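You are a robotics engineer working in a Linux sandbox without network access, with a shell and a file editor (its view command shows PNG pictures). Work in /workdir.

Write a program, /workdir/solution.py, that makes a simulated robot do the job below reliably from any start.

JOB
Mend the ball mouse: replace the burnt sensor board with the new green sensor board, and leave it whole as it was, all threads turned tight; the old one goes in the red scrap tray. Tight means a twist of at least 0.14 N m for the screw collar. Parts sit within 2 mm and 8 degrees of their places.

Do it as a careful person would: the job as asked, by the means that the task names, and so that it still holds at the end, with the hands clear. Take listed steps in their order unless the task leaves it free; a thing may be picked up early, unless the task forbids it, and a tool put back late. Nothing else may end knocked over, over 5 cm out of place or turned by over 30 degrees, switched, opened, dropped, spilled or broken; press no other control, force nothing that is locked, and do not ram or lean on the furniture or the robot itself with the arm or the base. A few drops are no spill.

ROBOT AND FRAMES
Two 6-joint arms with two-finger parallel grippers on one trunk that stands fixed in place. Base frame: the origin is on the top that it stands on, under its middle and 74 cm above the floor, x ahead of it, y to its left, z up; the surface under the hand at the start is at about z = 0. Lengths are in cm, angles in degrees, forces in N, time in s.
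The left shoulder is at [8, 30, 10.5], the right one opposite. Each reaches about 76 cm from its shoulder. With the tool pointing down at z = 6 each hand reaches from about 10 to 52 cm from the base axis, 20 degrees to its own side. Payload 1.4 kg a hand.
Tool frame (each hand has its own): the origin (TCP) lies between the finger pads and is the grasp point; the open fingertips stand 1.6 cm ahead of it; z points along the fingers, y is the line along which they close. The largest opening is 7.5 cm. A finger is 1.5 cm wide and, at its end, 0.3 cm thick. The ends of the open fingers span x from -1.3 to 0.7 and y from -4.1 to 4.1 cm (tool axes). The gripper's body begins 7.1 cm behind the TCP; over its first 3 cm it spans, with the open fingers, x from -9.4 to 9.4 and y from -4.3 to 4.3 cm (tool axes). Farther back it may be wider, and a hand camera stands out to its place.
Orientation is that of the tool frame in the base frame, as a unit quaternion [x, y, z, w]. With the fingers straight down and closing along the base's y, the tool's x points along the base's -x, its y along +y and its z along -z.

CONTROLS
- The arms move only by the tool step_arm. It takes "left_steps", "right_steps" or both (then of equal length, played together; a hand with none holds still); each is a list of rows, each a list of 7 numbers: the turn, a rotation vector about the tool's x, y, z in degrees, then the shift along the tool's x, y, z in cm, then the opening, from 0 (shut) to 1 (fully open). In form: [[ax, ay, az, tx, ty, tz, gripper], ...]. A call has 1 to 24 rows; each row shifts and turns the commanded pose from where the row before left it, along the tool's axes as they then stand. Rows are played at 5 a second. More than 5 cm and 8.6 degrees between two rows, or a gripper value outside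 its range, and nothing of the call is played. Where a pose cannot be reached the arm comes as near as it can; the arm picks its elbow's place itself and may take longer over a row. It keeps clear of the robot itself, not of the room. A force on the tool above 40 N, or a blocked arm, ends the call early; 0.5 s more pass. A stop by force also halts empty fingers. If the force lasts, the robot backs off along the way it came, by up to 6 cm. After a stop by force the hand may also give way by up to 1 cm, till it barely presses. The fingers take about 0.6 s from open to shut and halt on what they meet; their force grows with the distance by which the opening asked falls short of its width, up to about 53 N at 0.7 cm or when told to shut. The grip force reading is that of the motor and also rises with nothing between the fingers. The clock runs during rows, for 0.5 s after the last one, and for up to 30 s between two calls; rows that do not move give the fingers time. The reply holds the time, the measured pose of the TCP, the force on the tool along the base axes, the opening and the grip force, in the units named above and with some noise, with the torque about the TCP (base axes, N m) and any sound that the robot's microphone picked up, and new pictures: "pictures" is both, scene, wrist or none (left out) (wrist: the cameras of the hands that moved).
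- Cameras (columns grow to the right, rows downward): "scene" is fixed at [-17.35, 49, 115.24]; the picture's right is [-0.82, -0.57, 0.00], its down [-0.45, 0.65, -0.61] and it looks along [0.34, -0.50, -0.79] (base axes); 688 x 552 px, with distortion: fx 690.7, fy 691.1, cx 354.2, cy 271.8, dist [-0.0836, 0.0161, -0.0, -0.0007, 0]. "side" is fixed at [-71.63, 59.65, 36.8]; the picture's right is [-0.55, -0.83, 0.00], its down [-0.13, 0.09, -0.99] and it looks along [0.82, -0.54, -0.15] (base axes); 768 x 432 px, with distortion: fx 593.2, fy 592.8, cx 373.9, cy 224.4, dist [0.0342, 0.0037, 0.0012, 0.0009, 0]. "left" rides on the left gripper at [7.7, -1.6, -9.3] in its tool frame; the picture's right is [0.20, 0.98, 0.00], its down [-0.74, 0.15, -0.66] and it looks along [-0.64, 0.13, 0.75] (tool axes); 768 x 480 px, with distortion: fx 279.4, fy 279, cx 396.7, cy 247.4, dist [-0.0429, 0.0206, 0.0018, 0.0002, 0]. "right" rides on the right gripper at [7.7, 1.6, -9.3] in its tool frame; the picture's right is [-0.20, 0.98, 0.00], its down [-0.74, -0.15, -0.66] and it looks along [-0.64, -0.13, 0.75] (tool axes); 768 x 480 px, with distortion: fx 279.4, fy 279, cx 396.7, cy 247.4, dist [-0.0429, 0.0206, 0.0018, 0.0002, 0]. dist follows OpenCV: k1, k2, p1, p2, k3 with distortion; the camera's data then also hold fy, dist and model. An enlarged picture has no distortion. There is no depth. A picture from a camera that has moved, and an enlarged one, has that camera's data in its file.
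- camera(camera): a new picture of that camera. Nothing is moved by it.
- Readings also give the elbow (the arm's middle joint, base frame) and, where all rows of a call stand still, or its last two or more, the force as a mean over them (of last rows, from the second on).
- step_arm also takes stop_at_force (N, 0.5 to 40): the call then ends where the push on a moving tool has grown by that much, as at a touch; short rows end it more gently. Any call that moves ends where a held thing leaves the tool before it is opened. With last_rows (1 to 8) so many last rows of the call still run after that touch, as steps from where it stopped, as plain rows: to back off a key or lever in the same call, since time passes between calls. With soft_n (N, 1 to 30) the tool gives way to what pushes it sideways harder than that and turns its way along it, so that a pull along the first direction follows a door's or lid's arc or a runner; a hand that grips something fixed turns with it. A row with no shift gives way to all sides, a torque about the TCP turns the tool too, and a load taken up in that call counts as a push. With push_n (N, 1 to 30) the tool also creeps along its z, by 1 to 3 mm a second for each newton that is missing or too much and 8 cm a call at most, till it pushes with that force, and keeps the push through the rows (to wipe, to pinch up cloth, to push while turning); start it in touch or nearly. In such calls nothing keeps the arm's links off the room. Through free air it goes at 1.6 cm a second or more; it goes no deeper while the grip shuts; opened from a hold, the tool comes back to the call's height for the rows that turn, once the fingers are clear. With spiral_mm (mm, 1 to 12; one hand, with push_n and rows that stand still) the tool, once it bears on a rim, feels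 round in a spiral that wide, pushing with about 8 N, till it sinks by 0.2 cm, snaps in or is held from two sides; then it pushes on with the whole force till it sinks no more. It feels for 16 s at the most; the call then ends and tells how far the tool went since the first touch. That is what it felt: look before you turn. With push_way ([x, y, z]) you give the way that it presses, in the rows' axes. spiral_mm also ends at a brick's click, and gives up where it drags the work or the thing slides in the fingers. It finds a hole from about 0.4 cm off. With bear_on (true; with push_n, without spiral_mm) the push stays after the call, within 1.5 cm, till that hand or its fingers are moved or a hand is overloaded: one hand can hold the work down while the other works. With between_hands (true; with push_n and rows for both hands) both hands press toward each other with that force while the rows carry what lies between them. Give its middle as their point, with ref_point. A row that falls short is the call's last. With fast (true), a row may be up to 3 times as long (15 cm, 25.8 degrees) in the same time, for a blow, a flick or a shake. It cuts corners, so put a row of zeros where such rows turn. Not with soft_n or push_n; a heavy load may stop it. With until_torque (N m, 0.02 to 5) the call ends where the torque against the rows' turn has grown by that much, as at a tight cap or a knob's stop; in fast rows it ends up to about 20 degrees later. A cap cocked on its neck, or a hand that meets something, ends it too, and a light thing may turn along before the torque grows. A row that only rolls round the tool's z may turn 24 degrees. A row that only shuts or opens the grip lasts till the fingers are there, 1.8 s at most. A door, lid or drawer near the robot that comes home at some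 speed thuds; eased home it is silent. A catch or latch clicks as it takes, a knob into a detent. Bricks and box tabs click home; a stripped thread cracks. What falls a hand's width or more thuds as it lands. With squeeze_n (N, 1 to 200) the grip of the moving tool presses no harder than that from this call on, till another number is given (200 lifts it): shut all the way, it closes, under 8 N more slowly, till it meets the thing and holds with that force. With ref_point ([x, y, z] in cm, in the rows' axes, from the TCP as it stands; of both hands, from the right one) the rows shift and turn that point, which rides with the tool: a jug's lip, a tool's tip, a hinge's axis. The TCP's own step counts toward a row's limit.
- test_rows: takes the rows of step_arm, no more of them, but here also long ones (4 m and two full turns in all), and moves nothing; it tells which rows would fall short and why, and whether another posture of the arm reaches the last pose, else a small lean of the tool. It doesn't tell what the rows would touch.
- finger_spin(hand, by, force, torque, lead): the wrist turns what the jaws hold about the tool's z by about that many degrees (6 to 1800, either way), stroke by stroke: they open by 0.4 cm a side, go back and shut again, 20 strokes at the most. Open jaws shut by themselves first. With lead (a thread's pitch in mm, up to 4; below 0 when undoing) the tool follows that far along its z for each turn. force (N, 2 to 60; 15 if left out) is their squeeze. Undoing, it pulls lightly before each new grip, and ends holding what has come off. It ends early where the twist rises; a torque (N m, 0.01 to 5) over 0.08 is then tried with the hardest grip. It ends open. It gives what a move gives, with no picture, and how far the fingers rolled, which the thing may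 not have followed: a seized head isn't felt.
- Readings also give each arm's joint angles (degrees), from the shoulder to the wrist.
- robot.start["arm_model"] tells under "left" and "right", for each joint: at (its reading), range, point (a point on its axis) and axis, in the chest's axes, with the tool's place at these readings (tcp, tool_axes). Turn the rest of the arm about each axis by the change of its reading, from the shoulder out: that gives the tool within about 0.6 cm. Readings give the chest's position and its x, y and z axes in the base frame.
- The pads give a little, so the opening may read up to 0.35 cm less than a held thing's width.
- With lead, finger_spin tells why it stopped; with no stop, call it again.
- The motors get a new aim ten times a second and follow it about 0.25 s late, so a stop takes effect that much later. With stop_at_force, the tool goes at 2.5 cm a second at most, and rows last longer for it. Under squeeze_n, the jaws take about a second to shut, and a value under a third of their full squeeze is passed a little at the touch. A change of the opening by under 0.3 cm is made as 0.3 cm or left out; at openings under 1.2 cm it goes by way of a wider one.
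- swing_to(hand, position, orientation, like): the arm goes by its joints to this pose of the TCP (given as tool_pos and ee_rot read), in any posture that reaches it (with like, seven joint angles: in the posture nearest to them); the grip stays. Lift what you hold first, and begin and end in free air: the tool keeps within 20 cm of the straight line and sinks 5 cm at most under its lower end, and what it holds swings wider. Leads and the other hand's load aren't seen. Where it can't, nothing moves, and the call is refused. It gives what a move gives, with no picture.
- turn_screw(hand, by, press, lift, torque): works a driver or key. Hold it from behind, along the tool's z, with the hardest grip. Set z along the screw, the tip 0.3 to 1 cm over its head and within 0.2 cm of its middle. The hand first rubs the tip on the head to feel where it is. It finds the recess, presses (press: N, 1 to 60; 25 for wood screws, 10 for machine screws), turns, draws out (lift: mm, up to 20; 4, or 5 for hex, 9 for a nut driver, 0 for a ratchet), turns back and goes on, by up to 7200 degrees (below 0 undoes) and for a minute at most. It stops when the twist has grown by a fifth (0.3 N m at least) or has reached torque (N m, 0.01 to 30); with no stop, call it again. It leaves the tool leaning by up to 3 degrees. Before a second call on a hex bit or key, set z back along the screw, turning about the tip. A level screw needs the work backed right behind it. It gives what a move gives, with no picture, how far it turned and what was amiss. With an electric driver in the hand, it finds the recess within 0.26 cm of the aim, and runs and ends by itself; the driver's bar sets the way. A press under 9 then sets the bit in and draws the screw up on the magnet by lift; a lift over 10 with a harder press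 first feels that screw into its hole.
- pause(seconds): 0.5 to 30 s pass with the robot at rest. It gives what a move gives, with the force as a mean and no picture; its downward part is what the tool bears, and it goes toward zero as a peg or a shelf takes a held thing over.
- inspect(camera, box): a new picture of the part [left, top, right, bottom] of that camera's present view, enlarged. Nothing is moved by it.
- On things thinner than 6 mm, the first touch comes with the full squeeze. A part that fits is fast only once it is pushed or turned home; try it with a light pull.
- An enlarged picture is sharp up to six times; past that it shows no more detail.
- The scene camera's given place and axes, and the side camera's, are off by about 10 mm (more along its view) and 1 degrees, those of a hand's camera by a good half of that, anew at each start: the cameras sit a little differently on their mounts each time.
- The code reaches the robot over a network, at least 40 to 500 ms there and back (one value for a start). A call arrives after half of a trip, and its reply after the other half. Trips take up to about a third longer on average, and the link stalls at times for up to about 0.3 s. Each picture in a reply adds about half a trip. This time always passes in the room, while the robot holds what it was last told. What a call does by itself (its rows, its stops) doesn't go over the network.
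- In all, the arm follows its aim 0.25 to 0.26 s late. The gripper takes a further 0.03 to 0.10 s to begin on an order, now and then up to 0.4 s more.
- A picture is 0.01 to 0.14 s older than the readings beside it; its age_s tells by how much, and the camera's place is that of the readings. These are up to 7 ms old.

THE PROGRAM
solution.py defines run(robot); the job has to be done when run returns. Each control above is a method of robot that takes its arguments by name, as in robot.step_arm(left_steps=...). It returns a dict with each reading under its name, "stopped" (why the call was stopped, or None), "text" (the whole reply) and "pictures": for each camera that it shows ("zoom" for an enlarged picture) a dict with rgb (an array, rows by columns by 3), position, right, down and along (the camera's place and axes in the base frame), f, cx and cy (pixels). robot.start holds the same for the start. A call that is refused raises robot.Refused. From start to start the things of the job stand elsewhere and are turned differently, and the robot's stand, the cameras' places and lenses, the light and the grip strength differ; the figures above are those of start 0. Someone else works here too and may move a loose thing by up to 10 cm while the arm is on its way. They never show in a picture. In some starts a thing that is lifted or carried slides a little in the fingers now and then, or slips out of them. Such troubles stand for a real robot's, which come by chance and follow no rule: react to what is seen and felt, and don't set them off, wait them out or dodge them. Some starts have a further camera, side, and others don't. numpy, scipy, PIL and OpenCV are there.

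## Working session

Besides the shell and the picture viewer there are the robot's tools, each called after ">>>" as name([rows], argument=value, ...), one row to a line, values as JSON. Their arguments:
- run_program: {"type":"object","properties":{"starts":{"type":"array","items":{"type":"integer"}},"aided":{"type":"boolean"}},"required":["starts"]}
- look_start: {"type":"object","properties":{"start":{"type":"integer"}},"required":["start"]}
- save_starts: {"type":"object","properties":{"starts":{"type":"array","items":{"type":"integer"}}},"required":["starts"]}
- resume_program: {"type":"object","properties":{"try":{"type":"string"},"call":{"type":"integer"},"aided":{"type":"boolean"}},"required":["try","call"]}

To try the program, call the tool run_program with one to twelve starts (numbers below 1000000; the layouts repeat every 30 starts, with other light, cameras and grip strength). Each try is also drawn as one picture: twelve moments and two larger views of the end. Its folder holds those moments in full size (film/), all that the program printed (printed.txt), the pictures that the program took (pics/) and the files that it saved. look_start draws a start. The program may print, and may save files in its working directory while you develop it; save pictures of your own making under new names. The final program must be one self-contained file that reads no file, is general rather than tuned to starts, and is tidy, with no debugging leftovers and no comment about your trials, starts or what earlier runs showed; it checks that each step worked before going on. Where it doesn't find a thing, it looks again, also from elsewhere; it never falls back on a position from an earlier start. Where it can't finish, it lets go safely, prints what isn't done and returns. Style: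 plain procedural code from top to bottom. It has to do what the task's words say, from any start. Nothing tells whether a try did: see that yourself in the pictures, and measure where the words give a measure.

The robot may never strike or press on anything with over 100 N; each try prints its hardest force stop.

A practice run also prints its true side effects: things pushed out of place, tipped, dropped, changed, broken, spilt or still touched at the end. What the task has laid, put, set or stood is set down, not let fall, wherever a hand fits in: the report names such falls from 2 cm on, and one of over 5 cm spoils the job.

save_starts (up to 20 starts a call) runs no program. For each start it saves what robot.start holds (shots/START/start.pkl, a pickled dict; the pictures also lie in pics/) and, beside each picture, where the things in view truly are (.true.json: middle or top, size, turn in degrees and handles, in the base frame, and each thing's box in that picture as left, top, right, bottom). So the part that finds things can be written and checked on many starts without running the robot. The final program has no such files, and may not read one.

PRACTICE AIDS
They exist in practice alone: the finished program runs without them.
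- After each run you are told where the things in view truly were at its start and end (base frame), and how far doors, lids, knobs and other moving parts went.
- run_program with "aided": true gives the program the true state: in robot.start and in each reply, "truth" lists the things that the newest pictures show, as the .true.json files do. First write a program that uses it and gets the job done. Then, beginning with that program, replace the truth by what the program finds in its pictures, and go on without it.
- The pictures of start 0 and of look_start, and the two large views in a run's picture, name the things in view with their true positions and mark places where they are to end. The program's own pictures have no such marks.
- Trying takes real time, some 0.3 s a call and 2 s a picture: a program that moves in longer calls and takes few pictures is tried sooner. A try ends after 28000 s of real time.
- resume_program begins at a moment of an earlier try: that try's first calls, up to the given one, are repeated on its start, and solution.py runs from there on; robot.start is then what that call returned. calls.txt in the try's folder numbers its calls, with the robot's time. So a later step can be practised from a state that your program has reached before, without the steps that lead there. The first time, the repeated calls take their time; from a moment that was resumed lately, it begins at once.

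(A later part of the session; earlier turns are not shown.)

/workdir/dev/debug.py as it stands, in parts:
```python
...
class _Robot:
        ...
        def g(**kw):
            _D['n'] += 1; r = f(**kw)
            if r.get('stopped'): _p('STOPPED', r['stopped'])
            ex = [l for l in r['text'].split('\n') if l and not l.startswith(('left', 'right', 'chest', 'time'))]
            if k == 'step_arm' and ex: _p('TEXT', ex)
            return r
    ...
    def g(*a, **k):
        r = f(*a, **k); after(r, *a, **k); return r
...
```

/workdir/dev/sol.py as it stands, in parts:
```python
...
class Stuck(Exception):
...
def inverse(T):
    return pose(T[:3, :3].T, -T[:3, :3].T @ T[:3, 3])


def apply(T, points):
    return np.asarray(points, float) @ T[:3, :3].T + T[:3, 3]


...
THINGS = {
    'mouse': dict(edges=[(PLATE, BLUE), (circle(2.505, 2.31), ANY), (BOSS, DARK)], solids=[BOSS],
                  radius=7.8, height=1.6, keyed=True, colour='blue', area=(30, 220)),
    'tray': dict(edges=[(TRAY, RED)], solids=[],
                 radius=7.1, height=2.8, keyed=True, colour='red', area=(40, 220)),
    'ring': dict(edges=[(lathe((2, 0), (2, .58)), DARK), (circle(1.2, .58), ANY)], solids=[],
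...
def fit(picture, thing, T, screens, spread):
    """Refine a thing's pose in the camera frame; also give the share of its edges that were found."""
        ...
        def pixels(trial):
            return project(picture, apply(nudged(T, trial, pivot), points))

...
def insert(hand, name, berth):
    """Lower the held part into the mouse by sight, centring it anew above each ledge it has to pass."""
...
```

```bash
cd /workdir && cat dev/p3.py; cat dev/debug.py
```

```text
# ---------------------------------------------------------------- picking and placing

def grasp_of(name, yaw, tilt):
    """The part's pose in the tool frame when it is gripped at this yaw and tilt."""
    axes = downward(yaw, tilt)
    tip = THINGS[name]['tip'] + .6 * np.sin(np.radians(tilt))
    return inverse(pose(axes, [0, 0, tip] - axes @ FINGERTIP))


def stack_top(without=None):
    return max([PIN_TOP] + [seat[2, 3] + THINGS[name]['height'] for name, seat in STACK.items() if name != without])


def headroom(name, where):
    """How far a part has to rise to come clear of the place where it rests."""
    if where == 'mouse':
        return stack_top(name) - THINGS[name]['seat'] + .7
    return 1.5 if where == 'table' else THINGS[where]['height'] + 1


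def awkwardness(hand, name, where, T):
    """A cost for holding a part with the tool at T: for nearness to joint limits and to other things."""
    slack = min(posture(hand, raised(T, height))[1] for height in (0, headroom(name, where)))
    if slack < 3:
        return np.inf
    skip = [name, where] + (list(STACK) if where == 'mouse' else [])
    points = apply(T, gripper_points(min(THINGS[name]['width'] + 1.5, FULL_GAP)))
    room = clearance(points[points[:, 2] > T[2, 3]], obstacles(skip)).min()
    return max(0, 4 - room) ** 2 / 4 + max(0, 15 - slack) / 10 + np.hypot(T[0, 3] - 6, T[1, 3] - 30 * SIDE[hand]) / 10


def free_spot(hand, name):
    """A place on the bare table that is well clear of everything and near the mouse."""
    reach = np.hypot(*(CELLS[:, :2] - [6, 30 * SIDE[hand]]).T)
    spots = CELLS[ROOM['bare'] & (reach > 19) & (reach < 37) & (CELLS[:, 0] > 13) & (CELLS[:, 0] < 38)]
    if len(spots):
        unseen = CELLS[~ROOM['seen'] & ~ROOM['bare']]
        room = np.minimum(clearance(spots, obstacles([name])),
                          clearance(spots, np.c_[unseen[:, :2], np.tile([-4, 99], (len(unseen), 1))]))
        room -= THINGS[name]['radius']
        best = np.argmax(np.minimum(room, 6) - .06 * np.linalg.norm(spots - PLACES['mouse'][:3, 3], axis=1))
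        if room[best] > 2:
            return spots[best]
    return None


def anchor(where):
    return np.eye(4) if where == 'table' else PLACES[where]


def best_berth(hand, name, where, grasp):
    """The cost and the pose, in the frame of its destination, at which to put a part down."""
    if where == 'table':
        place = free_spot(hand, name)
    else:
        place = (0, 0, {'mouse': THINGS[name]['seat'], 'tray': .4, 'ring': .1}[where])
    if place is None:
        return np.inf, None
    yaws = range(0, 360, 180 if where == 'mouse' and THINGS[name]['keyed'] else 30)
    berths = [pose((0, 0, yaw), place) for yaw in yaws]
    return min(((awkwardness(hand, name, where, anchor(where) @ berth @ inverse(grasp)), berth)
                for berth in berths), key=lambda option: option[0])


def choose_grasp(name, where):
    """The hand and grasp that suit both taking the part and putting it at its destination."""
    source = 'mouse' if name in STACK else 'table'
    yaws = range(0, 360, 180 if THINGS[name]['keyed'] else 30)
    options = []
    for hand in ARMS:
        for tilt in (0,) if name == 'collar' else (0, 10, 20):
            cost, grasp = min(((awkwardness(hand, name, source, PLACES[name] @ inverse(grasp)), grasp)
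                               for grasp in (grasp_of(name, yaw, tilt) for yaw in yaws)),
                              key=lambda option: option[0])
            if cost < np.inf:
                onward = min(best_berth(hand, name, where, grasp)[0], 100)
                options.append((cost + onward + tilt / 10 + ARMS[hand]['away'] / 2, hand, grasp))
    if not options:
        raise Stuck('the %s is out of reach' % name)
    return min(options, key=lambda option: option[0])[1:]


def locate(hand, name, span):
    """Measure a thing where it should be; if it has gone, find it and begin the step again."""
    target = 'mouse' if name in STACK else name
    if not sight(hand, target, span) and not sight(hand, target, span + 1.5):
        move(hand, raised(tool(hand), 3))
        search(hand, target)
        raise Retry('the %s was not at its place' % target)
    if name in STACK:
        sight(hand, name)


def held_offset(hand, berth):
    """The held part's place, reckoned from a berth in the mouse."""
    return (inverse(PLACES['mouse'] @ berth) @ tool(hand) @ ARMS[hand]['grasp'])[:3, 3]


def lift_out(hand, name):
    """Draw the gripped part straight up out of the mouse."""
    arm, berth = ARMS[hand], STACK.pop(name)
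    top = headroom(name, 'mouse') + THINGS[name]['seat'] - berth[2, 3]
    for height in np.linspace(0, top, int(top) + 2)[1:]:
        sight(hand, 'mouse')
        move(hand, PLACES['mouse'] @ raised(berth, height) @ inverse(arm['grasp']))
        if height < 1.2:
            move(hand, PLACES['mouse'] @ raised(berth, height) @ inverse(arm['grasp']))
            if sight(hand, 'mouse') and held_offset(hand, berth)[2] < height / 3:
                touch_down(hand, 1.5)
                let_go(hand, name)
                STACK[name] = berth
                raise Retry('the %s did not come off' % name)


def pick(hand, name, grasp):
    thing, arm = THINGS[name], ARMS[hand]
    top = stack_top() - PLACES[name][2, 3] if name in STACK else thing['height']
    clear = top - thing['tip']

    def aim(height):
        return raised(PLACES[name], height) @ inverse(grasp)

    open_hand(hand, thing['width'] + 1.6)
    travel(hand, aim(clear + 3))
    locate(hand, name, 2.5)
    move(hand, aim(clear + .8), within=.25)
    locate(hand, name, .6)
    for _ in range(3):
        move(hand, aim(0), within=.08)
        locate(hand, name, .4)
        if np.linalg.norm(difference(aim(0), tool(hand))[3:]) < .12:
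            break
    shut_hand(hand, thing['squeeze'])
    if abs(reading(hand, 'finger_gap') - thing['width'] + .1) > .35:
        let_go(hand, name)
        move(hand, raised(tool(hand), clear + 3))
        search(hand, name)
        raise Retry('the grip missed the %s' % name)
    arm.update(holds=name, grasp=grasp)
    sight_held(hand)
    if name in STACK:
        lift_out(hand, name)
    else:
        move(hand, raised(tool(hand), 2))


def touch_down(hand, farthest):
    """Lower the held part until the arm lags behind its orders, then ease off."""
    start, ordered = tool(hand), 0
    while ordered < farthest:
        here = tool(hand)
        move(hand, raised(start, here[2, 3] - start[2, 3] - .2))
        ordered += .2
        lag = ordered - (start[2, 3] - tool(hand)[2, 3])
        if lag > .5:
            move(hand, raised(tool(hand), lag - .2))
            return


def let_go(hand, name):
    PLACES[name] = tool(hand) @ ARMS[hand]['grasp'] if ARMS[hand]['holds'] else PLACES[name]
    open_hand(hand, THINGS[name]['width'] + 1.6)


def insert(hand, name, berth):
    """Lower the held part into the mouse by sight, centring it anew above each ledge it has to pass."""
    thing, arm = THINGS[name], ARMS[hand]

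    def aim(height):
        return PLACES['mouse'] @ raised(berth, height) @ inverse(arm['grasp'])

    move(hand, aim(thing['ledges'][0] + .6), within=.15)
    sight_held(hand)
    lag, waits = 0, 0
    for _ in range(45):
        locate(hand, 'mouse', .4)
        x, y, z = held_offset(hand, berth)
        ledge = next((ledge for ledge in thing['ledges'] if z > ledge - .08), None)
        if z < .06 or lag > .6:
            sight_held(hand)
            z = held_offset(hand, berth)[2]
            if z < thing['home']:
                move(hand, raised(tool(hand), max(0, lag - .2)))
                return
            move(hand, aim(z + .5), within=.15)
            lag, waits = 0, 0
            continue
        if ledge is None:
            height = max(z - .4, -.15)
        elif z > ledge + .45 or np.hypot(x, y) > .04 + .008 * waits and z > ledge + .08:
            height, waits = max(z - .8, ledge + .22), waits + 1
        else:
            height, waits = z - .35, 0
        move(hand, aim(height))
        lag = max(0, lag + held_offset(hand, berth)[2] - height - .04) if height < z - .1 else lag
    raise Retry('the %s does not go in' % name)


def seated(name, height=.15):
    """Whether a part, as last measured, sits in its place in the mouse."""
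    seat = STACK[name]
    slack = 1.5 if name == 'ball' else 1
    return (np.hypot(*seat[:2, 3]) < .15 * slack and seat[2, 3] - THINGS[name]['seat'] < height * slack
            and (name == 'ball' or lean(seat) < 4)
            and (not THINGS[name]['keyed'] or abs(wrap(heading(seat[:, 0]), 180)) < 7))


def place(hand, name, where):
    """Put the held part at its destination, let go, and look whether it is there."""
    thing, arm = THINGS[name], ARMS[hand]
    sight_held(hand)
    cost, berth = best_berth(hand, name, where, arm['grasp'])
    if cost == np.inf and where != 'table':
        place(hand, name, 'table')
        raise Retry('the %s needs another grip' % name)
    if cost == np.inf:
        raise Stuck('there is no room for the %s' % name)

    def aim(height):
        return anchor(where) @ raised(berth, height) @ inverse(arm['grasp'])

    travel(hand, aim(headroom(name, where) + 1.3))
    if where == 'table':
        chart(hand, overview(hand), berth[:2, 3])
        if clearance(berth[None, :3, 3], obstacles([name]))[0] < thing['radius'] + .5:
            raise Retry('the place for the %s is taken' % name)
    else:
        locate(hand, where, 2.5)
        move(hand, aim(headroom(name, where) + .5), within=.3)
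        locate(hand, where, .6)
    sight_held(hand)
    if where == 'mouse' and thing['ledges']:
        insert(hand, name, berth)
    else:
        move(hand, aim(.9 if where == 'table' else .5), within=.12)
        touch_down(hand, 2.6)
    let_go(hand, name)
    if where == 'mouse':
        STACK[name] = berth
    move(hand, raised(tool(hand), max(thing['height'], stack_top() - thing['seat'] if where == 'mouse' else 0)
                      - thing['tip'] + 1))
    if where != 'table':
        locate(hand, where, .6)
    if not sight(hand, name, .8):
        search(hand, name)
    if where == 'mouse':
        arrived = name in STACK and seated(name, thing['home'])
    else:
        offset = (inverse(anchor(where) @ berth) @ PLACES[name])[:3, 3]
        arrived = where == 'table' or np.linalg.norm(offset) < (3 if where == 'tray' else .6)
    if not arrived:
        raise Retry('the %s is not in its place' % name)


def transfer(name, where):
    """Take a part to the mouse, the tray, the ring or a free place on the table."""
    for _ in range(8):
        hand = next((hand for hand in ARMS if ARMS[hand]['holds'] == name), None)
        try:
            if hand is None:
                hand, grasp = choose_grasp(name, where)
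                pick(hand, name, grasp)
            place(hand, name, where)
            print('%s: put %s the %s' % (name, 'on' if where in ('table', 'ring') else 'in', where))
            return
        except Retry as trouble:
            print('again:', trouble)
            if ARMS[hand]['holds'] and reading(hand, 'finger_gap') < THINGS[name]['width'] - .6:
                let_go(hand, name)
                move(hand, raised(tool(hand), 4))
                search(hand, name)
    raise Stuck('the %s could not be put on the %s' % (name, where))


# ---------------------------------------------------------------- the screw collar

def collar_grip(yaw):
    """The tool's pose round the collar, at a yaw of the base frame."""
    mouse = PLACES['mouse']
    collar = mouse @ pose((0, 0, yaw - heading(mouse[:, 0])), (0, 0, THINGS['collar']['seat'] + .2))
    return collar @ inverse(grasp_of('collar', 0, 0))


def collar_sweep():
    """The hand that turns the collar, and the widest range of yaws that is free for it."""
    hand = 'left' if PLACES['mouse'][1, 3] > 0 else 'right'
    things = obstacles(['mouse', *STACK])
    best, run = [], []
    for yaw in bearing(hand, PLACES['mouse'][:3, 3]) + np.arange(-95, 96, 10):
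        T = collar_grip(yaw)
        free = posture(hand, T)[1] > 3 and clearance(apply(T, gripper_points(FULL_GAP)), things).min() > -1
        run = run + [yaw] if free else []
        best = max(best, run, key=len)
    if len(best) < 5:
        raise Stuck('there is no room to turn the collar')
    return hand, best[0], best[-1]


def tool_yaw(hand):
    outward = bearing(hand, PLACES['mouse'][:3, 3])
    return outward + wrap(heading(-tool(hand)[:3, 0]) - outward)


def roll_to(hand, yaw, press=0, step=7, **options):
    """Turn the tool about the collar's axis, aiming lower by press."""
    start = tool_yaw(hand)
    yaws = np.linspace(start, yaw, int(abs(yaw - start) / step) + 2)[1:]
    return follow(hand, [posture(hand, raised(collar_grip(yaw), -press))[0] for yaw in yaws], **options)


def straddle_collar(hand, yaw):
    """Bring the open fingers round the collar at this yaw; give the collar's height over its seat."""
    if np.linalg.norm(tool(hand)[:3, 3] - collar_grip(yaw)[:3, 3]) > .8:
        open_hand(hand, FULL_GAP)
        travel(hand, raised(collar_grip(yaw), 7.5))
        locate(hand, 'mouse', 2.5)
        move(hand, raised(collar_grip(yaw), 5.5), within=.25)
        locate(hand, 'mouse', .6)
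        move(hand, collar_grip(yaw))
    else:
        roll_to(hand, yaw)
    locate(hand, 'mouse', .6)
    move(hand, collar_grip(yaw), within=.1)
    locate(hand, 'collar', .4)
    return STACK['collar'][2, 3] - THINGS['collar']['seat']


def unscrew():
    """Turn the collar back, stroke by stroke, until it rises no more."""
    heights = []
    for _ in range(24):
        try:
            hand, low, high = collar_sweep()
            heights.append(straddle_collar(hand, low))
            print('collar', heights[-1])
            strokes = int(np.ceil(180 / (high - low)))
            if (len(heights) > strokes and heights[-1] - heights[0] > .15
                    and heights[-1] - heights[-1 - strokes] < .04):
                move(hand, raised(tool(hand), 6))
                return
            shut_hand(hand, THINGS['collar']['squeeze'])
            roll_to(hand, high, press=-.1)
            open_hand(hand, FULL_GAP)
        except Retry as trouble:
            print('again:', trouble)
    raise Stuck('the collar does not come loose')


def screw_on():
    for _ in range(7):
        hand, low, high = collar_sweep()
        height = straddle_collar(hand, high)
        print('collar', height, heading(PLACES['mouse'][:, 0]))
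        shut_hand(hand, THINGS['collar']['squeeze'])
        stopped = roll_to(hand, low, press=.5, until_torque=.15)
        print(stopped, tool_yaw(hand) - high, reading(hand, 'ft_torque'), reading(hand, 'force'), ROOM['readings']['text'][-300:])
        move(hand, collar_grip(tool_yaw(hand)))
        open_hand(hand, FULL_GAP)
    move(hand, raised(tool(hand), 7))


# ---------------------------------------------------------------- the job

def begin(robot):
    start = robot.start
    ROOM.update(robot=robot, readings={}, stands=[], seen=np.zeros(len(CELLS), bool), bare=np.zeros(len(CELLS), bool))
    for hand in SIDE:
        model = start['arm_model'][hand]
        axes, points, zero, limits = (np.array(model[key], float)[list(JOINTS)]
                                      for key in ('axis', 'point', 'at', 'range'))
        u, _, v = np.linalg.svd(np.transpose(model['tool_axes']))
        ARMS[hand] = {
            'chest': pose(np.transpose(start['chest axes']), start['chest position']),
            'axes': axes / np.linalg.norm(axes, axis=1)[:, None], 'points': points, 'zero': zero,
            'limits': limits.T, 'tool': pose(u @ v, model['tcp']),
            'errors': np.zeros(17), 'landmark': None, 'learnt at': zero,
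            'doubt': np.diag([1.5] * 3 + [2] * 3 + [.7] * 5 + [.3] * 3 + [1] * 3) ** 2,
            'calibrated': 0, 'gap': FULL_GAP, 'holds': None, 'away': True}
    note(start)
    for hand, arm in ARMS.items():
        arm['mount'] = arm['read mount'] = inverse(read_pose(hand)) @ camera_pose(start['pictures'][hand])


def run(robot):
    begin(robot)
    survey()
    for name in ('burnt board', 'lens', 'cup', 'ball', 'collar'):
        STACK[name] = pose(place=(0, 0, THINGS[name]['seat']))
    settle('mouse', PLACES['mouse'])
    unscrew()
    for name, where in (('collar', 'table'), ('ball', 'ring'), ('cup', 'table'), ('lens', 'table'),
                        ('burnt board', 'tray'), ('green board', 'mouse'), ('lens', 'mouse'),
                        ('cup', 'mouse'), ('ball', 'mouse'), ('collar', 'mouse')):
        transfer(name, where)
    screw_on()
    for hand in ARMS:
        withdraw(hand)


# ======== development wrapper (never part of the final file)
import pickle as _pk, traceback as _tb, time as _tm
np.set_printoptions(precision=2, suppress=True, linewidth=200)
_D = dict(n=0, pic=0, log=open('dbg.txt', 'w'), fits=[])
def _p(*a):
    print('[%d %.0fs]' % (_D['n'], ROOM['readings'].get('time', 0)), *a, file=_D['log'], flush=True)
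class _Robot:
    def __init__(s, r): s.r = r; s.start = r.start; s.Refused = r.Refused
    def __getattr__(s, k):
        f = getattr(s.r, k)
        def g(**kw):
            _D['n'] += 1; r = f(**kw)
            if r.get('stopped'): _p('STOPPED', r['stopped'])
            ex = [l for l in r['text'].split('\n') if l and not l.startswith(('left', 'right', 'chest', 'time'))]
            if k == 'step_arm' and ex: _p('TEXT', ex)
            return r
        return g
_fit = fit
def fit(picture, thing, T, screens, spread):
    T1, q = _fit(picture, thing, T, screens, spread)
    name = next((n for n, t in THINGS.items() if t is thing), 'fingers')
    _D['fits'].append((_D['n'], name, T, T1, q, {k: v for k, v in picture.items() if k not in ('rgb', 'soft')}, [(at, m, solid.astype(np.float16)) for solid, at, m in screens[:4]], {n: T.copy() for n, T in PLACES.items()}))
    _D['q'] = q
    try:
        P, N, W = edge_points(picture, thing, T1, screens); uv = project(picture, apply(T1, P)); off, g = nearest_edges(picture, uv, N, W, 3)
        im = (255 * (picture['rgb'] / 255.) ** .7).astype(np.uint8)
        for u, ok in zip(uv, (np.abs(off) < 1.5) & (g > .026)):
            cv2.circle(im, tuple((u * 16).round().astype(int)), 20, (0, 255, 0) if ok else (255, 0, 255), -1, cv2.LINE_AA, 4)
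        cv2.imwrite('f%04d_%s_%02d.jpg' % (_D['n'], name.split()[0], q * 99), im[..., ::-1], [cv2.IMWRITE_JPEG_QUALITY, 80])
    except Exception: pass
    return T1, q
def _pz(T): return '%s yaw %.1f lean %.1f' % (T[:3, 3], heading(T[:, 0]), lean(T))
def _wrap(name, after):
    f = globals()[name]
    def g(*a, **k):
        r = f(*a, **k); after(r, *a, **k); return r
    globals()[name] = g
_wrap('sight', lambda r, h, n, span=.4, guess=None: _p('sight', h, n, span, r, 'q %.2f' % _D.get('q', 0), (_pz(STACK[n]) + ' in mouse' if n in STACK else _pz(PLACES[n])) if r else ''))
_wrap('sight_held', lambda r, h: _p('held', ARMS[h]['holds'], r, 'q %.2f' % _D['q'], ARMS[h]['grasp'][:3, 3], 'up', ARMS[h]['grasp'][:2, 2] * 57.3, 'gap', reading(h, 'finger_gap')))
_wrap('calibrate', lambda r, h: _p('calibrate', h, 'q %.2f' % _D['q'], ARMS[h]['mount'][:3, 3], ARMS[h]['read mount'][:3, 3]))
_wrap('choose_grasp', lambda r, n, w: _p('GRASP', n, w, r[0], 'tilt %.0f' % (180 - lean(r[1])), 'yaw %.0f' % heading(-(PLACES[n] @ inverse(r[1]))[:3, 0])))
_wrap('held_offset', lambda r, h, b: _p('  offset', r, 'F', reading(h, 'force')))
_wrap('let_go', lambda r, h, n: _p('let go', n, _pz(PLACES[n])))
_wrap('touch_down', lambda r, h, f: _p('touched', _pz(tool(h) @ ARMS[h]['grasp']), 'F', reading(h, 'force')))
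_wrap('travel', lambda r, h, g: _p('travel', h, tool(h)[:3, 3], 'goal', g[:3, 3]))
_wrap('shut_hand', lambda r, h, s: _p('shut', reading(h, 'finger_gap'), reading(h, 'gripper_force'), 'F', reading(h, 'force')))
def _map():
    im = np.zeros((50, 105, 3), np.uint8); im[ROOM['seen'].reshape(50, 105)] = (0, 0, 255); im[ROOM['bare'].reshape(50, 105)] = (120, 170, 200)
    im = cv2.resize(im, None, fx=6, fy=6, interpolation=cv2.INTER_NEAREST)
    for x, y, r, t in columns(): cv2.circle(im, (int((y + 52.5) * 6), int((x - 7.5) * 6)), int(r * 6), (255, 255, 255), 1)
    cv2.imwrite('map%04d.png' % _D['n'], im[::-1, ::-1])
def _snap(tag):
    _pk.dump((ARMS, PLACES, STACK, {k: v for k, v in ROOM.items() if k in ('seen', 'bare', 'stands')}), open('state%04d_%s.pkl' % (_D['n'], tag.replace(' ', '')), 'wb'))
_wrap('survey', lambda r: (_map(), _p('errors', *[a['errors'] for a in ARMS.values()])))
_wrap('transfer', lambda r, n, w: (_p('DONE', n, w), _snap(n + '_' + w)))
_run = run
def run(robot):
    t = _tm.time()
    try: _run(_Robot(robot))
    except Exception: print(_tb.format_exc()[-900:])
    _map(); _p('errors', *[a['errors'] for a in ARMS.values()]); print('real time %.0f cpu %.0f' % (_tm.time() - t, _tm.process_time()))
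    _pk.dump(_D['fits'], open('fits.pkl', 'wb'))
```

```bash
cd /workdir && ls runs; ls runs/014*/ | head -30; ls runs/014*/ | grep -i lens | tr '\n' ' '; ls runs/014*/pics | wc -l; ls runs/014*/pics | head; grep -n "lens" runs/014*/dbg.txt | head -80
```

```text
003_start23
004_start4
005_start4
006_start23
007_start20
008_start17
009_start23
010_start23
011_start23
012_start23
013_start23
013_start4
014_start23
calls.txt
dbg.txt
f0001_fingers_98.jpg
f0003_fingers_84.jpg
f0006_fingers_89.jpg
f0008_mouse_42.jpg
f0008_mouse_55.jpg
f0009_ring_21.jpg
f0010_ring_31.jpg
f0011_green_47.jpg
f0011_green_71.jpg
f0012_tray_85.jpg
f0014_fingers_86.jpg
f0016_mouse_65.jpg
f0017_ring_97.jpg
f0020_fingers_94.jpg
f0022_mouse_44.jpg
f0023_mouse_42.jpg
f0023_mouse_51.jpg
f0025_fingers_87.jpg
f0027_mouse_60.jpg
f0030_mouse_99.jpg
f0032_mouse_97.jpg
f0034_mouse_99.jpg
f0036_mouse_99.jpg
f0037_collar_87.jpg
f0044_mouse_99.jpg
f0047_mouse_99.jpg
f0048_collar_82.jpg
f0055_mouse_99.jpg
f0252_lens_99.jpg f0256_lens_95.jpg f0264_lens_79.jpg f0267_lens_72.jpg f0272_lens_21.jpg f0272_lens_89.jpg f0275_lens_94.jpg f0278_lens_92.jpg f0283_lens_88.jpg f0286_lens_88.jpg f0291_lens_92.jpg f0291_lens_94.jpg f0294_lens_94.jpg f0297_lens_97.jpg f0304_lens_86.jpg f0309_lens_00.jpg f0309_lens_92.jpg f0312_lens_94.jpg f0314_lens_95.jpg f0317_lens_88.jpg f0320_lens_84.jpg f0324_lens_86.jpg f0326_lens_86.jpg f0328_lens_87.jpg f0332_lens_96.jpg f0345_lens_86.jpg state0345_lens_table.pkl 420
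000_left.json
000_left.png
000_right.json
000_right.png
000_scene.json
000_scene.png
000_side.json
000_side.png
001_zoom.json
001_zoom.png
130:[246 256s] GRASP lens table left tilt 0 yaw -91
133:[252 267s] sight left lens 0.4 True q 1.00 [-0.21 -0.01  3.13] yaw 0.1 lean 0.7 in mouse
135:[256 270s] sight left lens 0.4 True q 0.97 [-0.22 -0.01  3.19] yaw 0.1 lean 0.7 in mouse
137:[264 275s] sight left lens 0.4 True q 0.80 [-0.12 -0.02  3.34] yaw 1.0 lean 1.3 in mouse
139:[267 276s] sight left lens 0.4 True q 0.73 [-0.15 -0.04  3.31] yaw 1.0 lean 1.2 in mouse
141:[269 279s] let go lens [24.47  0.66  3.32] yaw 89.7 lean 1.3
142:[272 280s] sight left lens 2.5 True q 0.90 [24.52  0.52  3.03] yaw 83.7 lean 2.0
143:[272 280s] GRASP lens table left tilt 0 yaw -96
145:[275 283s] sight left lens 2.5 True q 0.96 [24.61  0.75  3.27] yaw 84.8 lean 1.1
146:[278 286s] sight left lens 0.6 True q 0.93 [24.49  0.68  3.3 ] yaw 86.1 lean 0.4
147:[283 289s] sight left lens 0.4 True q 0.90 [24.53  0.74  3.39] yaw 85.6 lean 0.8
148:[286 291s] sight left lens 0.4 True q 0.89 [24.56  0.76  3.32] yaw 86.4 lean 0.6
150:[288 293s] let go lens [24.56  0.76  3.32] yaw 86.4 lean 0.6
151:[291 295s] sight left lens 2.5 True q 0.95 [24.52  0.82  3.32] yaw 89.7 lean 2.2
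152:[291 295s] GRASP lens table left tilt 0 yaw -90
154:[294 298s] sight left lens 2.5 True q 0.96 [24.52  0.66  3.18] yaw 88.4 lean 1.2
155:[297 300s] sight left lens 0.6 True q 0.99 [24.52  0.64  3.16] yaw 89.5 lean 1.0
156:[304 305s] sight left lens 0.4 True q 0.88 [24.46  0.72  3.36] yaw 88.7 lean 0.9
158:[306 308s] let go lens [24.46  0.72  3.36] yaw 88.7 lean 0.9
159:[309 309s] sight left lens 2.5 True q 0.94 [24.53  0.67  3.23] yaw 88.9 lean 1.2
160:[309 309s] GRASP lens table left tilt 0 yaw -91
162:[312 312s] sight left lens 2.5 True q 0.96 [24.51  0.7   3.21] yaw 89.2 lean 2.1
163:[314 313s] sight left lens 0.6 True q 0.97 [24.44  0.62  3.16] yaw 89.8 lean 0.8
164:[317 315s] sight left lens 0.4 True q 0.90 [24.52  0.8   3.41] yaw 88.0 lean 0.8
165:[320 317s] sight left lens 0.4 True q 0.86 [24.51  0.77  3.3 ] yaw 88.6 lean 0.9
166:[324 320s] sight left lens 0.4 True q 0.87 [24.5   0.81  3.42] yaw 87.7 lean 1.2
168:[326 322s] held lens True q 0.87 [0.1  0.01 1.83] up [-1.18  0.85] gap 1.87
169:[328 323s] held lens True q 0.88 [0.08 0.01 1.85] up [-1.2   0.96] gap 1.87
171:[332 327s] held lens True q 0.98 [-0.06  0.07  2.02] up [-0.12 -0.37] gap 1.87
173:[343 337s] let go lens [17.03 12.83 -0.21] yaw 29.8 lean 0.2
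174:[345 338s] sight left lens 0.8 True q 0.88 [17.03 12.93 -0.19] yaw 30.6 lean 1.9
175:[345 338s] DONE lens table
```

```bash
cd /workdir && cat dev/mont.py; nproc; free -g; cat runs/014*/printed.txt | tail -30; head -c 1500 runs/014*/calls.txt
```

```text
import sys
from PIL import Image, ImageDraw
# usage: mont.py cols width files...
cols=int(sys.argv[1]); w=int(sys.argv[2]); fs=sys.argv[3:]
ims=[]
for f in fs:
    box=None
    if '@' in f: f,b=f.split('@'); box=[int(x) for x in b.split(',')]
    im=Image.open(f).convert('RGB')
    if box: im=im.crop(box)
    im=im.resize((w,int(im.size[1]*w/im.size[0])),Image.LANCZOS)
    ImageDraw.Draw(im).text((3,3),'/'.join(f.split('/')[-3:]).replace('/pics',''),fill=(255,255,0))
    ims.append(im)
rows=[ims[i:i+cols] for i in range(0,len(ims),cols)]
H=sum(max(i.size[1] for i in r) for r in rows)
W=Image.new('RGB',(w*cols,H)); y=0
for r in rows:
    for k,im in enumerate(r): W.paste(im,(k*w,y))
    y+=max(i.size[1] for i in r)
W.save('/workdir/pics/m.png')
2
               total        used        free      shared  buff/cache   available
Mem:               3           0           3           0           0           3
Swap:              0           0           0
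collar 0.5444158889033264
collar: put on the table
ball: put on the ring
cup: put on the table
again: the grip missed the lens
again: the grip missed the lens
again: the grip missed the lens
lens: put on the table
again: a place is out of reach
again: the burnt board needs another grip
again: the burnt board needs another grip
again: the burnt board needs another grip
again: the burnt board needs another grip
again: the burnt board needs another grip
again: the burnt board needs another grip
again: the burnt board needs another grip
Traceback (most recent call last):
  File "solution.py", line 1248, in run
    try: _run(_Robot(robot))
         ~~~~^^^^^^^^^^^^^^^
  File "solution.py", line 1184, in run
    transfer(name, where)
    ~~~~~~~~^^^^^^^^^^^^^
  File "solution.py", line 1225, in g
    r = f(*a, **k); after(r, *a, **k); return r
  File "solution.py", line 1062, in transfer
    raise Stuck('the %s could not be put on the %s' % (name, where))
<run_path>.Stuck: the burnt board could not be put on the tray

real time 648 cpu 28
1 0.1 s inspect
2 2.2 s step_arm
3 2.3 s inspect
4 4.4 s step_arm
5 6.7 s step_arm
6 6.8 s inspect
7 6.9 s camera
8 7.1 s inspect
9 8.0 s inspect
10 8.2 s inspect
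11 8.4 s inspect
12 9.0 s inspect
13 11.6 s step_arm
14 11.7 s inspect
15 11.9 s camera
16 12.1 s inspect
17 12.3 s inspect
18 16.1 s step_arm
19 18.3 s step_arm
20 18.4 s inspect
21 18.6 s camera
22 18.8 s inspect
23 19.1 s inspect
24 21.9 s step_arm
25 22.0 s inspect
26 22.2 s camera
27 22.4 s inspect
28 23.4 s step_arm
29 28.1 s step_arm
30 28.2 s inspect
31 29.4 s step_arm
32 29.5 s inspect
33 31.0 s step_arm
34 31.1 s inspect
35 32.1 s step_arm
36 32.2 s inspect
37 32.4 s inspect
38 33.9 s step_arm
39 39.3 s step_arm
40 40.8 s step_arm
41 41.8 s step_arm
42 47.4 s step_arm
43 48.8 s step_arm
44 48.9 s inspect
45 49.8 s step_arm
46 50.6 s step_arm
47 50.8 s inspect
48 51.0 s inspect
49 52.5 s step_arm
50 58.0 s step_arm
51 59.4 s step_arm
52 60.4 s step_arm
53 66.0 s step_arm
54 67.4 s step_arm
55 67.5 s inspect
56 68.6 s step_arm
57 69.6 s step_arm
58 70.4 s step_arm
59 71.3 s step_arm
60 72.1 s step_arm
61 72.2 s inspect
62 72.4 s inspect
63 74.1 s step_arm
64 79.6 s step_arm
65 81.0 s step_arm
66 82.1 s step_arm
67 87.5 s step_arm
68 89.0 s step_arm
69 89.1 s inspect
70 90.0 s step_arm
71 90.2 s inspect
72 90.4 s inspect
73 92.0 s step_arm
74 97.4 s step_arm
75 98.8 s step_arm
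76 99.8 s step_arm
77 105.3 s step_arm
78 106.7 s step_arm
79 106.8 s inspect
80 107.7 s step_arm
81 107.8 s inspect
82 108.0 s inspec
```

```bash
cd /workdir && R=runs/014_start23; ls $R/pics | grep zoom.png | sed -n '95,140p' | tr '\n' ' '; python - <<'E'
import json,glob
for f in sorted(glob.glob('/workdir/runs/014_start23/pics/25[0-9]_zoom.json'))[:2]:
    print(f, open(f).read()[:700])
E
python dev/mont.py 2 760 $R/pics/252_zoom.png $R/pics/267_zoom.png $R/pics/326_zoom.png $R/pics/332_zoom.png
```

```text
286_zoom.png 293_zoom.png 294_zoom.png 296_zoom.png 297_zoom.png 302_zoom.png 306_zoom.png 309_zoom.png 314_zoom.png 317_zoom.png 322_zoom.png 326_zoom.png 329_zoom.png 336_zoom.png 341_zoom.png 344_zoom.png 346_zoom.png 350_zoom.png 353_zoom.png 357_zoom.png 359_zoom.png 361_zoom.png 365_zoom.png 379_zoom.png 385_zoom.png 386_zoom.png 390_zoom.png 391_zoom.png 393_zoom.png 394_zoom.png 401_zoom.png 402_zoom.png 405_zoom.png 406_zoom.png 409_zoom.png 410_zoom.png 412_zoom.png 413_zoom.png 416_zoom.png 417_zoom.png 419_zoom.png 420_zoom.png 424_zoom.png 441_zoom.png 445_zoom.png 448_zoom.png /workdir/runs/014_start23/pics/251_zoom.json {"position": [31.02, 5.21, 16.64], "right": [0.6387, -0.7669, 0.0628], "down": [-0.5856, -0.4315, 0.6863], "along": [-0.4991, -0.475, -0.7247], "f": 434.2, "cx": 389.1, "cy": 381.6, "age_s": 0.049}
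/workdir/runs/014_start23/pics/253_zoom.json {"position": [31.02, 5.16, 17.56], "right": [0.6369, -0.768, 0.0669], "down": [-0.5895, -0.4292, 0.6844], "along": [-0.4968, -0.4754, -0.7261], "f": 700.2, "cx": 390.9, "cy": 327.1, "age_s": 0.028}Traceback (most recent call last):
  File "/workdir/dev/mont.py", line 9, in <module>
    im=Image.open(f).convert('RGB')
       ~~~~~~~~~~^^^
    fp = builtins.open(filename, "rb")
FileNotFoundError: [Errno 2] No such file or directory: 'runs/014_start23/pics/252_zoom.png'
```

```bash
cd /workdir && cat > dev/load.py <<'E'
import pickle, glob, json, numpy as np, sys, cv2
from PIL import Image
sys.path.insert(0,'/workdir/dev')
np.set_printoptions(precision=2, suppress=True, linewidth=200)
def load(run):
    d=glob.glob('/workdir/runs/%s*/'%run)[0]
    fits=pickle.load(open(d+'fits.pkl','rb'))
    metas=[(f,json.load(open(f))) for f in sorted(glob.glob(d+'pics/*_zoom.json'))]
    out=[]
    for n,name,T0,T1,q,meta,screens,places in fits:
        best=min(metas,key=lambda m: np.abs(np.array(m[1]['position'])-meta['position']).sum()+abs(m[1]['f']-meta['f'])+abs(m[1]['cx']-meta['cx'])+abs(m[1]['cy']-meta['cy'])+abs(m[1].get('age_s',0)-meta.get('age_s',0)))
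        out.append(dict(n=n,name=name,T0=T0,T1=T1,q=q,meta=meta,screens=[(s.astype(float),at,m) for at,m,s in screens],places=places,file=best[0].replace('.json','.png')))
    return out
def pic(f):
    p=dict(f['meta']); p['rgb']=np.array(Image.open(f['file']).convert('RGB')); return p
E
python - <<'E'
import sys; sys.path.insert(0,'/workdir/dev')
from load import *
F=load('014')
for f in F:
    if f['name'] in('lens',): print(f['n'],f['name'],'%.2f'%f['q'],f['file'][-14:],f['meta']['f'])
E
```

```text
252 lens 1.00 s/282_zoom.png 1651.0
256 lens 0.97 s/286_zoom.png 1600.8
264 lens 0.80 s/294_zoom.png 1494.6
267 lens 0.73 s/297_zoom.png 1496.0
272 lens 0.22 s/302_zoom.png 1039.4
272 lens 0.90 s/302_zoom.png 1039.4
275 lens 0.96 s/306_zoom.png 854.6
278 lens 0.93 s/309_zoom.png 1458.6
283 lens 0.90 s/314_zoom.png 1496.0
286 lens 0.89 s/317_zoom.png 1496.0
291 lens 0.94 s/322_zoom.png 1039.4
291 lens 0.95 s/322_zoom.png 1039.4
294 lens 0.96 s/326_zoom.png 865.4
297 lens 0.99 s/329_zoom.png 1475.0
304 lens 0.88 s/336_zoom.png 1496.0
309 lens 0.00 s/341_zoom.png 1038.7
309 lens 0.94 s/341_zoom.png 1038.7
312 lens 0.96 s/344_zoom.png 865.4
314 lens 0.97 s/346_zoom.png 1475.0
317 lens 0.90 s/350_zoom.png 1496.0
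320 lens 0.86 s/353_zoom.png 1496.0
324 lens 0.87 s/357_zoom.png 1496.0
326 lens 0.87 s/359_zoom.png 1136.8
328 lens 0.88 s/361_zoom.png 1136.8
332 lens 0.98 s/365_zoom.png 1136.8
345 lens 0.88 s/379_zoom.png 1354.6
```

```bash
cd /workdir && R=runs/014_start23; python dev/mont.py 2 760 $R/pics/282_zoom.png $R/pics/297_zoom.png $R/pics/359_zoom.png $R/pics/365_zoom.png
```

```text
(no output)
```

View /workdir/pics/m.png

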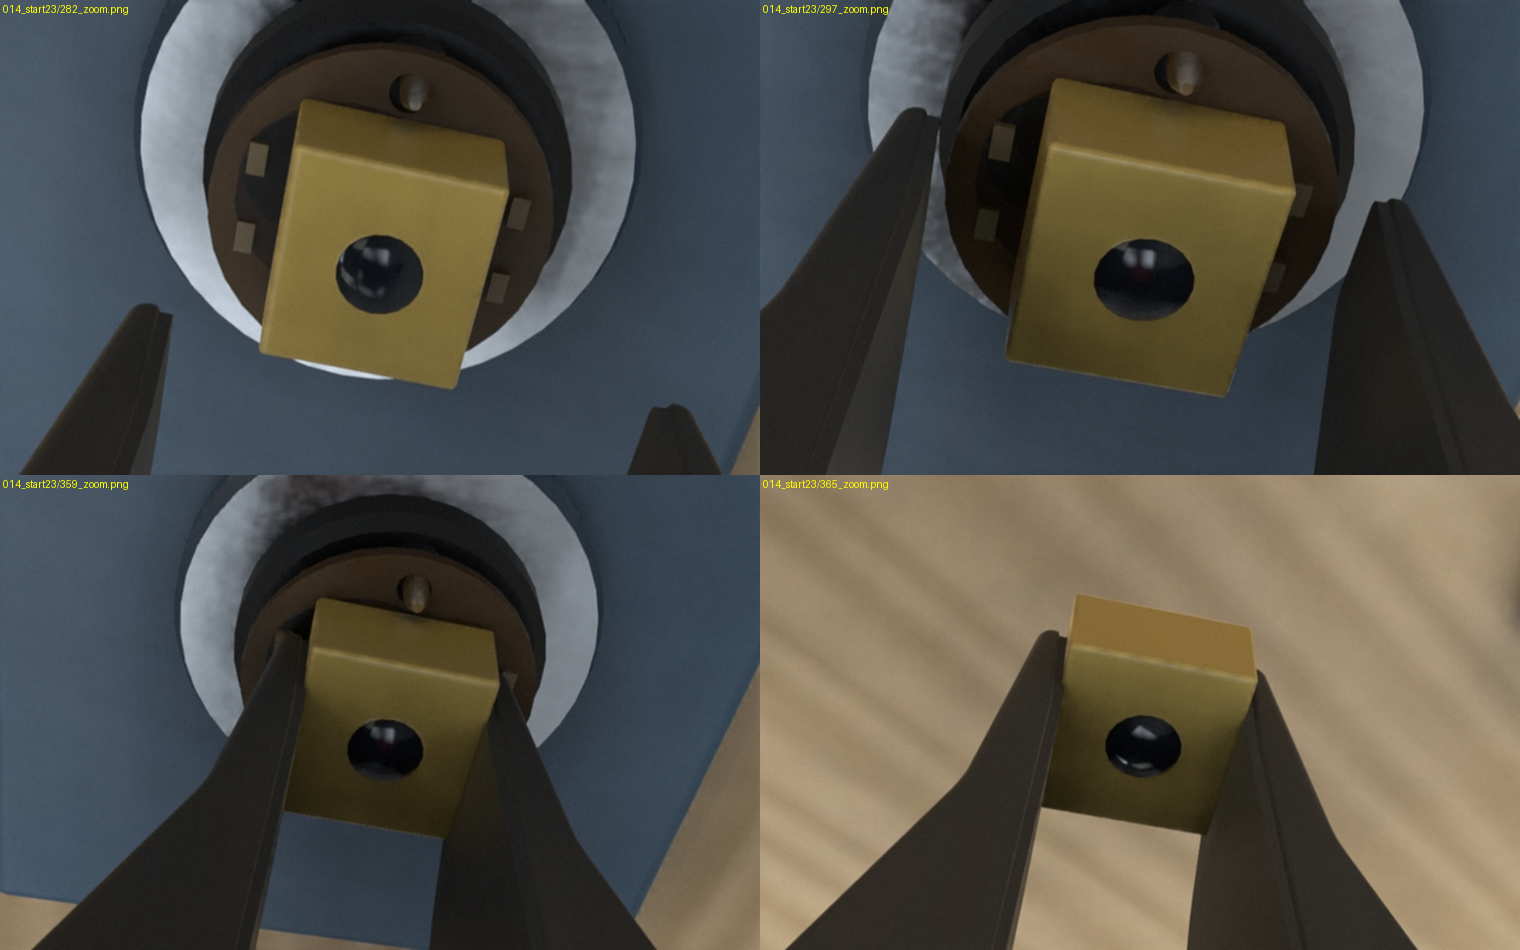

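```bash
cd /workdir && cat > dev/e1.py <<'E'
import sys; sys.path.insert(0,'/workdir/dev')
from load import *
import sol
from sol import *
F=load('014')
old=sol.nearest_edges
def make(gamma, sig=.8):
  def ne(picture, pixels, normals, weights, reach):
    if 'soft' not in picture:
        picture['soft'] = cv2.GaussianBlur(picture['rgb'].astype(np.float32), (0, 0), sig)
    steps = np.arange(-reach - 4, reach + 5)
    profile = 0
    for aside in (-2, 0, 2):
        at = pixels[:, None] + normals[:, None] * steps[:, None] + aside * normals[:, None, ::-1] * [-1, 1]
        profile = profile + cv2.remap(picture['soft'], at.astype(np.float32), None, cv2.INTER_LINEAR, borderMode=cv2.BORDER_REPLICATE) / 3
    rise = (profile[:, 2:] - profile[:, :-2]) / ((profile[:, 2:] + profile[:, :-2]) / 2 + 25)
    contrast = np.where(weights.any(1)[:, None], np.einsum('nsc,nc->ns', rise, weights), np.linalg.norm(rise, axis=2) / 1.7)
    before, here, after = contrast[:, 2:-4], contrast[:, 3:-3], contrast[:, 4:-2]
    score = np.where((here >= before) & (here >= after), here, 0) * np.exp(-.5 * (steps[4:-4] / reach) ** 2)
    rows = np.arange(len(pixels)); best = score.argmax(1)
    lin = profile ** gamma
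    slope = np.linalg.norm(lin[:, 2:] - lin[:, :-2], axis=2)
    peak = best + 1 + slope[rows[:, None], best[:, None] + np.arange(1, 6)].argmax(1)
    a, b, c = (slope[rows, peak + k] for k in (-1, 0, 1))
    offset = peak - reach - 3 + np.clip((a - c) / (2 * (a - 2 * b + c) - 1e-9), -1, 1)
    return offset, score[rows, best] / np.exp(-.5 * ((best - reach) / reach) ** 2)
  return ne
variants={'old':old,'g1':make(1),'g2':make(2.2)}
if __name__=='__main__':
  for f in F:
    if f['name']==sys.argv[1] and f['q']>.3:
        s='%3d '%f['n']
        th=THINGS[f['name']]
        for k,v in variants.items():
            sol.nearest_edges=v
            T,q=fit(pic(f),th,f['T1'],f['screens'],(3,3,6 if th['keyed'] else .1,1,1,1))
            c=apply(T,[0,0,th['height']/2])
            s+=' | %s q%.2f d %.2f'%(k,q,np.linalg.norm(c))
            m=[g for g in F if g['name']=='mouse' and 0<f['n']-g['n']<=1]
            if m:
                Tm,qm=fit(pic(m[-1]),THINGS['mouse'],m[-1]['T1'],m[-1]['screens'],(3,3,6,1,1,1))
                s+=' %s'%((inverse(m[-1]['T1'])@T)[:3,3])
        print(s)
E
python dev/e1.py lens; python dev/e1.py ball;  python dev/e1.py cup
```

```text
252  | old q0.90 d 16.08 [-0.16  0.03  3.21] | g1 q0.98 d 16.04 [-0.16  0.01  3.25] | g2 q0.97 d 16.08 [-0.18  0.01  3.21]
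256  | old q0.88 d 13.36 [-0.13  0.02  3.31] | g1 q0.97 d 13.38 [-0.15  0.    3.3 ] | g2 q0.97 d 13.42 [-0.17 -0.    3.27]
264  | old q0.89 d 12.22 [-0.1   0.02  3.36] | g1 q0.88 d 12.27 [-0.15  0.01  3.32] | g2 q0.88 d 12.31 [-0.17  0.    3.3 ]
267  | old q0.89 d 12.39 [-0.11  0.01  3.36] | g1 q0.86 d 12.44 [-0.15 -0.    3.32] | g2 q0.87 d 12.48 [-0.18 -0.01  3.29]
272  | old q0.94 d 15.43 | g1 q0.97 d 15.42 | g2 q0.97 d 15.44
275  | old q0.95 d 15.49 | g1 q0.97 d 15.63 | g2 q0.98 d 15.68
278  | old q0.95 d 13.68 | g1 q0.99 d 13.69 | g2 q0.99 d 13.75
283  | old q0.89 d 12.36 | g1 q0.87 d 12.41 | g2 q0.90 d 12.44
286  | old q0.86 d 12.40 | g1 q0.89 d 12.42 | g2 q0.86 d 12.46
291  | old q0.51 d 16.79 | g1 q0.60 d 16.94 | g2 q0.58 d 17.04
291  | old q0.98 d 15.37 | g1 q0.99 d 15.38 | g2 q0.97 d 15.42
294  | old q0.94 d 16.07 | g1 q0.95 d 16.14 | g2 q0.96 d 16.16
297  | old q0.88 d 13.66 | g1 q0.99 d 13.72 | g2 q0.99 d 13.77
304  | old q0.87 d 12.36 | g1 q0.86 d 12.42 | g2 q0.87 d 12.45
309  | old q0.91 d 15.32 | g1 q0.99 d 15.44 | g2 q0.99 d 15.50
312  | old q0.95 d 16.09 | g1 q0.97 d 16.11 | g2 q0.98 d 16.13
314  | old q0.90 d 13.73 | g1 q0.99 d 13.75 | g2 q0.98 d 13.80
317  | old q0.89 d 12.17 | g1 q0.87 d 12.22 | g2 q0.89 d 12.25
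320  | old q0.82 d 12.52 | g1 q0.84 d 12.55 | g2 q0.86 d 12.59
324  | old q0.87 d 12.42 | g1 q0.86 d 12.47 | g2 q0.88 d 12.50
326  | old q0.90 d 12.38 | g1 q0.96 d 12.50 | g2 q0.96 d 12.54
328  | old q0.88 d 12.39 | g1 q0.96 d 12.49 | g2 q0.95 d 12.52
332  | old q0.97 d 12.60 | g1 q0.97 d 12.57 | g2 q0.95 d 12.57
345  | old q0.88 d 13.80 | g1 q0.78 d 13.80 | g2 q0.71 d 13.73
154  | old q0.88 d 16.82 [-0.05  0.05  5.1 ] | g1 q0.80 d 16.86 [-0.02  0.05  5.07] | g2 q0.82 d 16.82 [-0.05  0.07  5.11]
158  | old q0.85 d 14.71 [-0.05 -0.03  5.08] | g1 q0.79 d 14.73 [ 0.02 -0.05  5.07] | g2 q0.77 d 14.66 [-0.08  0.03  5.12]
162  | old q0.57 d 12.44 [-0.16 -0.04  4.7 ] | g1 q0.51 d 12.28 [-0.15  0.07  4.88] | g2 q0.49 d 12.22 [-0.14 -0.04  4.94]
166  | old q0.49 d 12.44 [-0.21  0.02  4.74] | g1 q0.49 d 12.43 [-0.14 -0.04  4.76] | g2 q0.49 d 12.25 [-0.18 -0.04  4.94]
169  | old q0.55 d 12.58 [0.06 0.12 4.69] | g1 q0.43 d 12.55 [ 0.12 -0.01  4.74] | g2 q0.54 d 12.47 [0.18 0.12 4.82]
171  | old q0.45 d 12.96 | g1 q0.42 d 13.00 | g2 q0.39 d 12.98
171  | old q0.46 d 12.91 | g1 q0.42 d 12.89 | g2 q0.39 d 12.96
171  | old q0.40 d 12.86 | g1 q0.43 d 12.99 | g2 q0.37 d 13.00
171  | old q0.42 d 12.97 | g1 q0.39 d 13.01 | g2 q0.39 d 13.03
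171  | old q0.39 d 12.89 | g1 q0.34 d 12.93 | g2 q0.35 d 12.91
180  | old q0.47 d 12.58 | g1 q0.48 d 12.22 | g2 q0.46 d 12.22
180  | old q0.51 d 12.61 | g1 q0.48 d 12.44 | g2 q0.46 d 12.21
180  | old q0.47 d 12.59 | g1 q0.45 d 12.24 | g2 q0.48 d 12.21
180  | old q0.51 d 12.58 | g1 q0.48 d 12.40 | g2 q0.45 d 12.19
180  | old q0.49 d 12.56 | g1 q0.46 d 12.23 | g2 q0.47 d 12.21
186  | old q0.65 d 12.05 | g1 q0.76 d 12.15 | g2 q0.79 d 12.12
186  | old q0.66 d 12.13 | g1 q0.84 d 12.15 | g2 q0.81 d 12.12
186  | old q0.72 d 12.09 | g1 q0.80 d 12.16 | g2 q0.82 d 12.14
186  | old q0.67 d 12.09 | g1 q0.75 d 12.15 | g2 q0.82 d 12.10
186  | old q0.67 d 12.09 | g1 q0.81 d 12.15 | g2 q0.81 d 12.13
196  | old q0.95 d 14.87 | g1 q0.93 d 15.01 | g2 q0.92 d 15.02
201  | old q0.95 d 17.18 [-0.07  0.01  2.25] | g1 q0.95 d 17.19 [-0.07  0.01  2.24] | g2 q0.90 d 17.21 [-0.08  0.02  2.22]
204  | old q0.95 d 15.04 [-0.08  0.01  2.28] | g1 q0.96 d 15.04 [-0.08  0.01  2.28] | g2 q0.96 d 15.05 [-0.08  0.01  2.27]
212  | old q0.79 d 12.57 [-0.08 -0.    2.29] | g1 q0.80 d 12.57 [-0.08  0.    2.29] | g2 q0.79 d 12.57 [-0.08  0.01  2.29]
215  | old q0.77 d 12.43 [-0.08 -0.    2.29] | g1 q0.79 d 12.43 [-0.08 -0.    2.29] | g2 q0.80 d 12.43 [-0.08  0.01  2.29]
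217  | old q0.71 d 12.21 | g1 q0.70 d 12.20 | g2 q0.67 d 12.19
217  | old q0.32 d 12.90 | g1 q0.31 d 12.92 | g2 q0.30 d 12.94
226  | old q0.80 d 12.31 | g1 q0.81 d 12.31 | g2 q0.81 d 12.32
231  | old q0.85 d 12.31 | g1 q0.88 d 12.31 | g2 q0.89 d 12.32
246  | old q0.96 d 14.67 | g1 q0.97 d 14.68 | g2 q0.97 d 14.70
```

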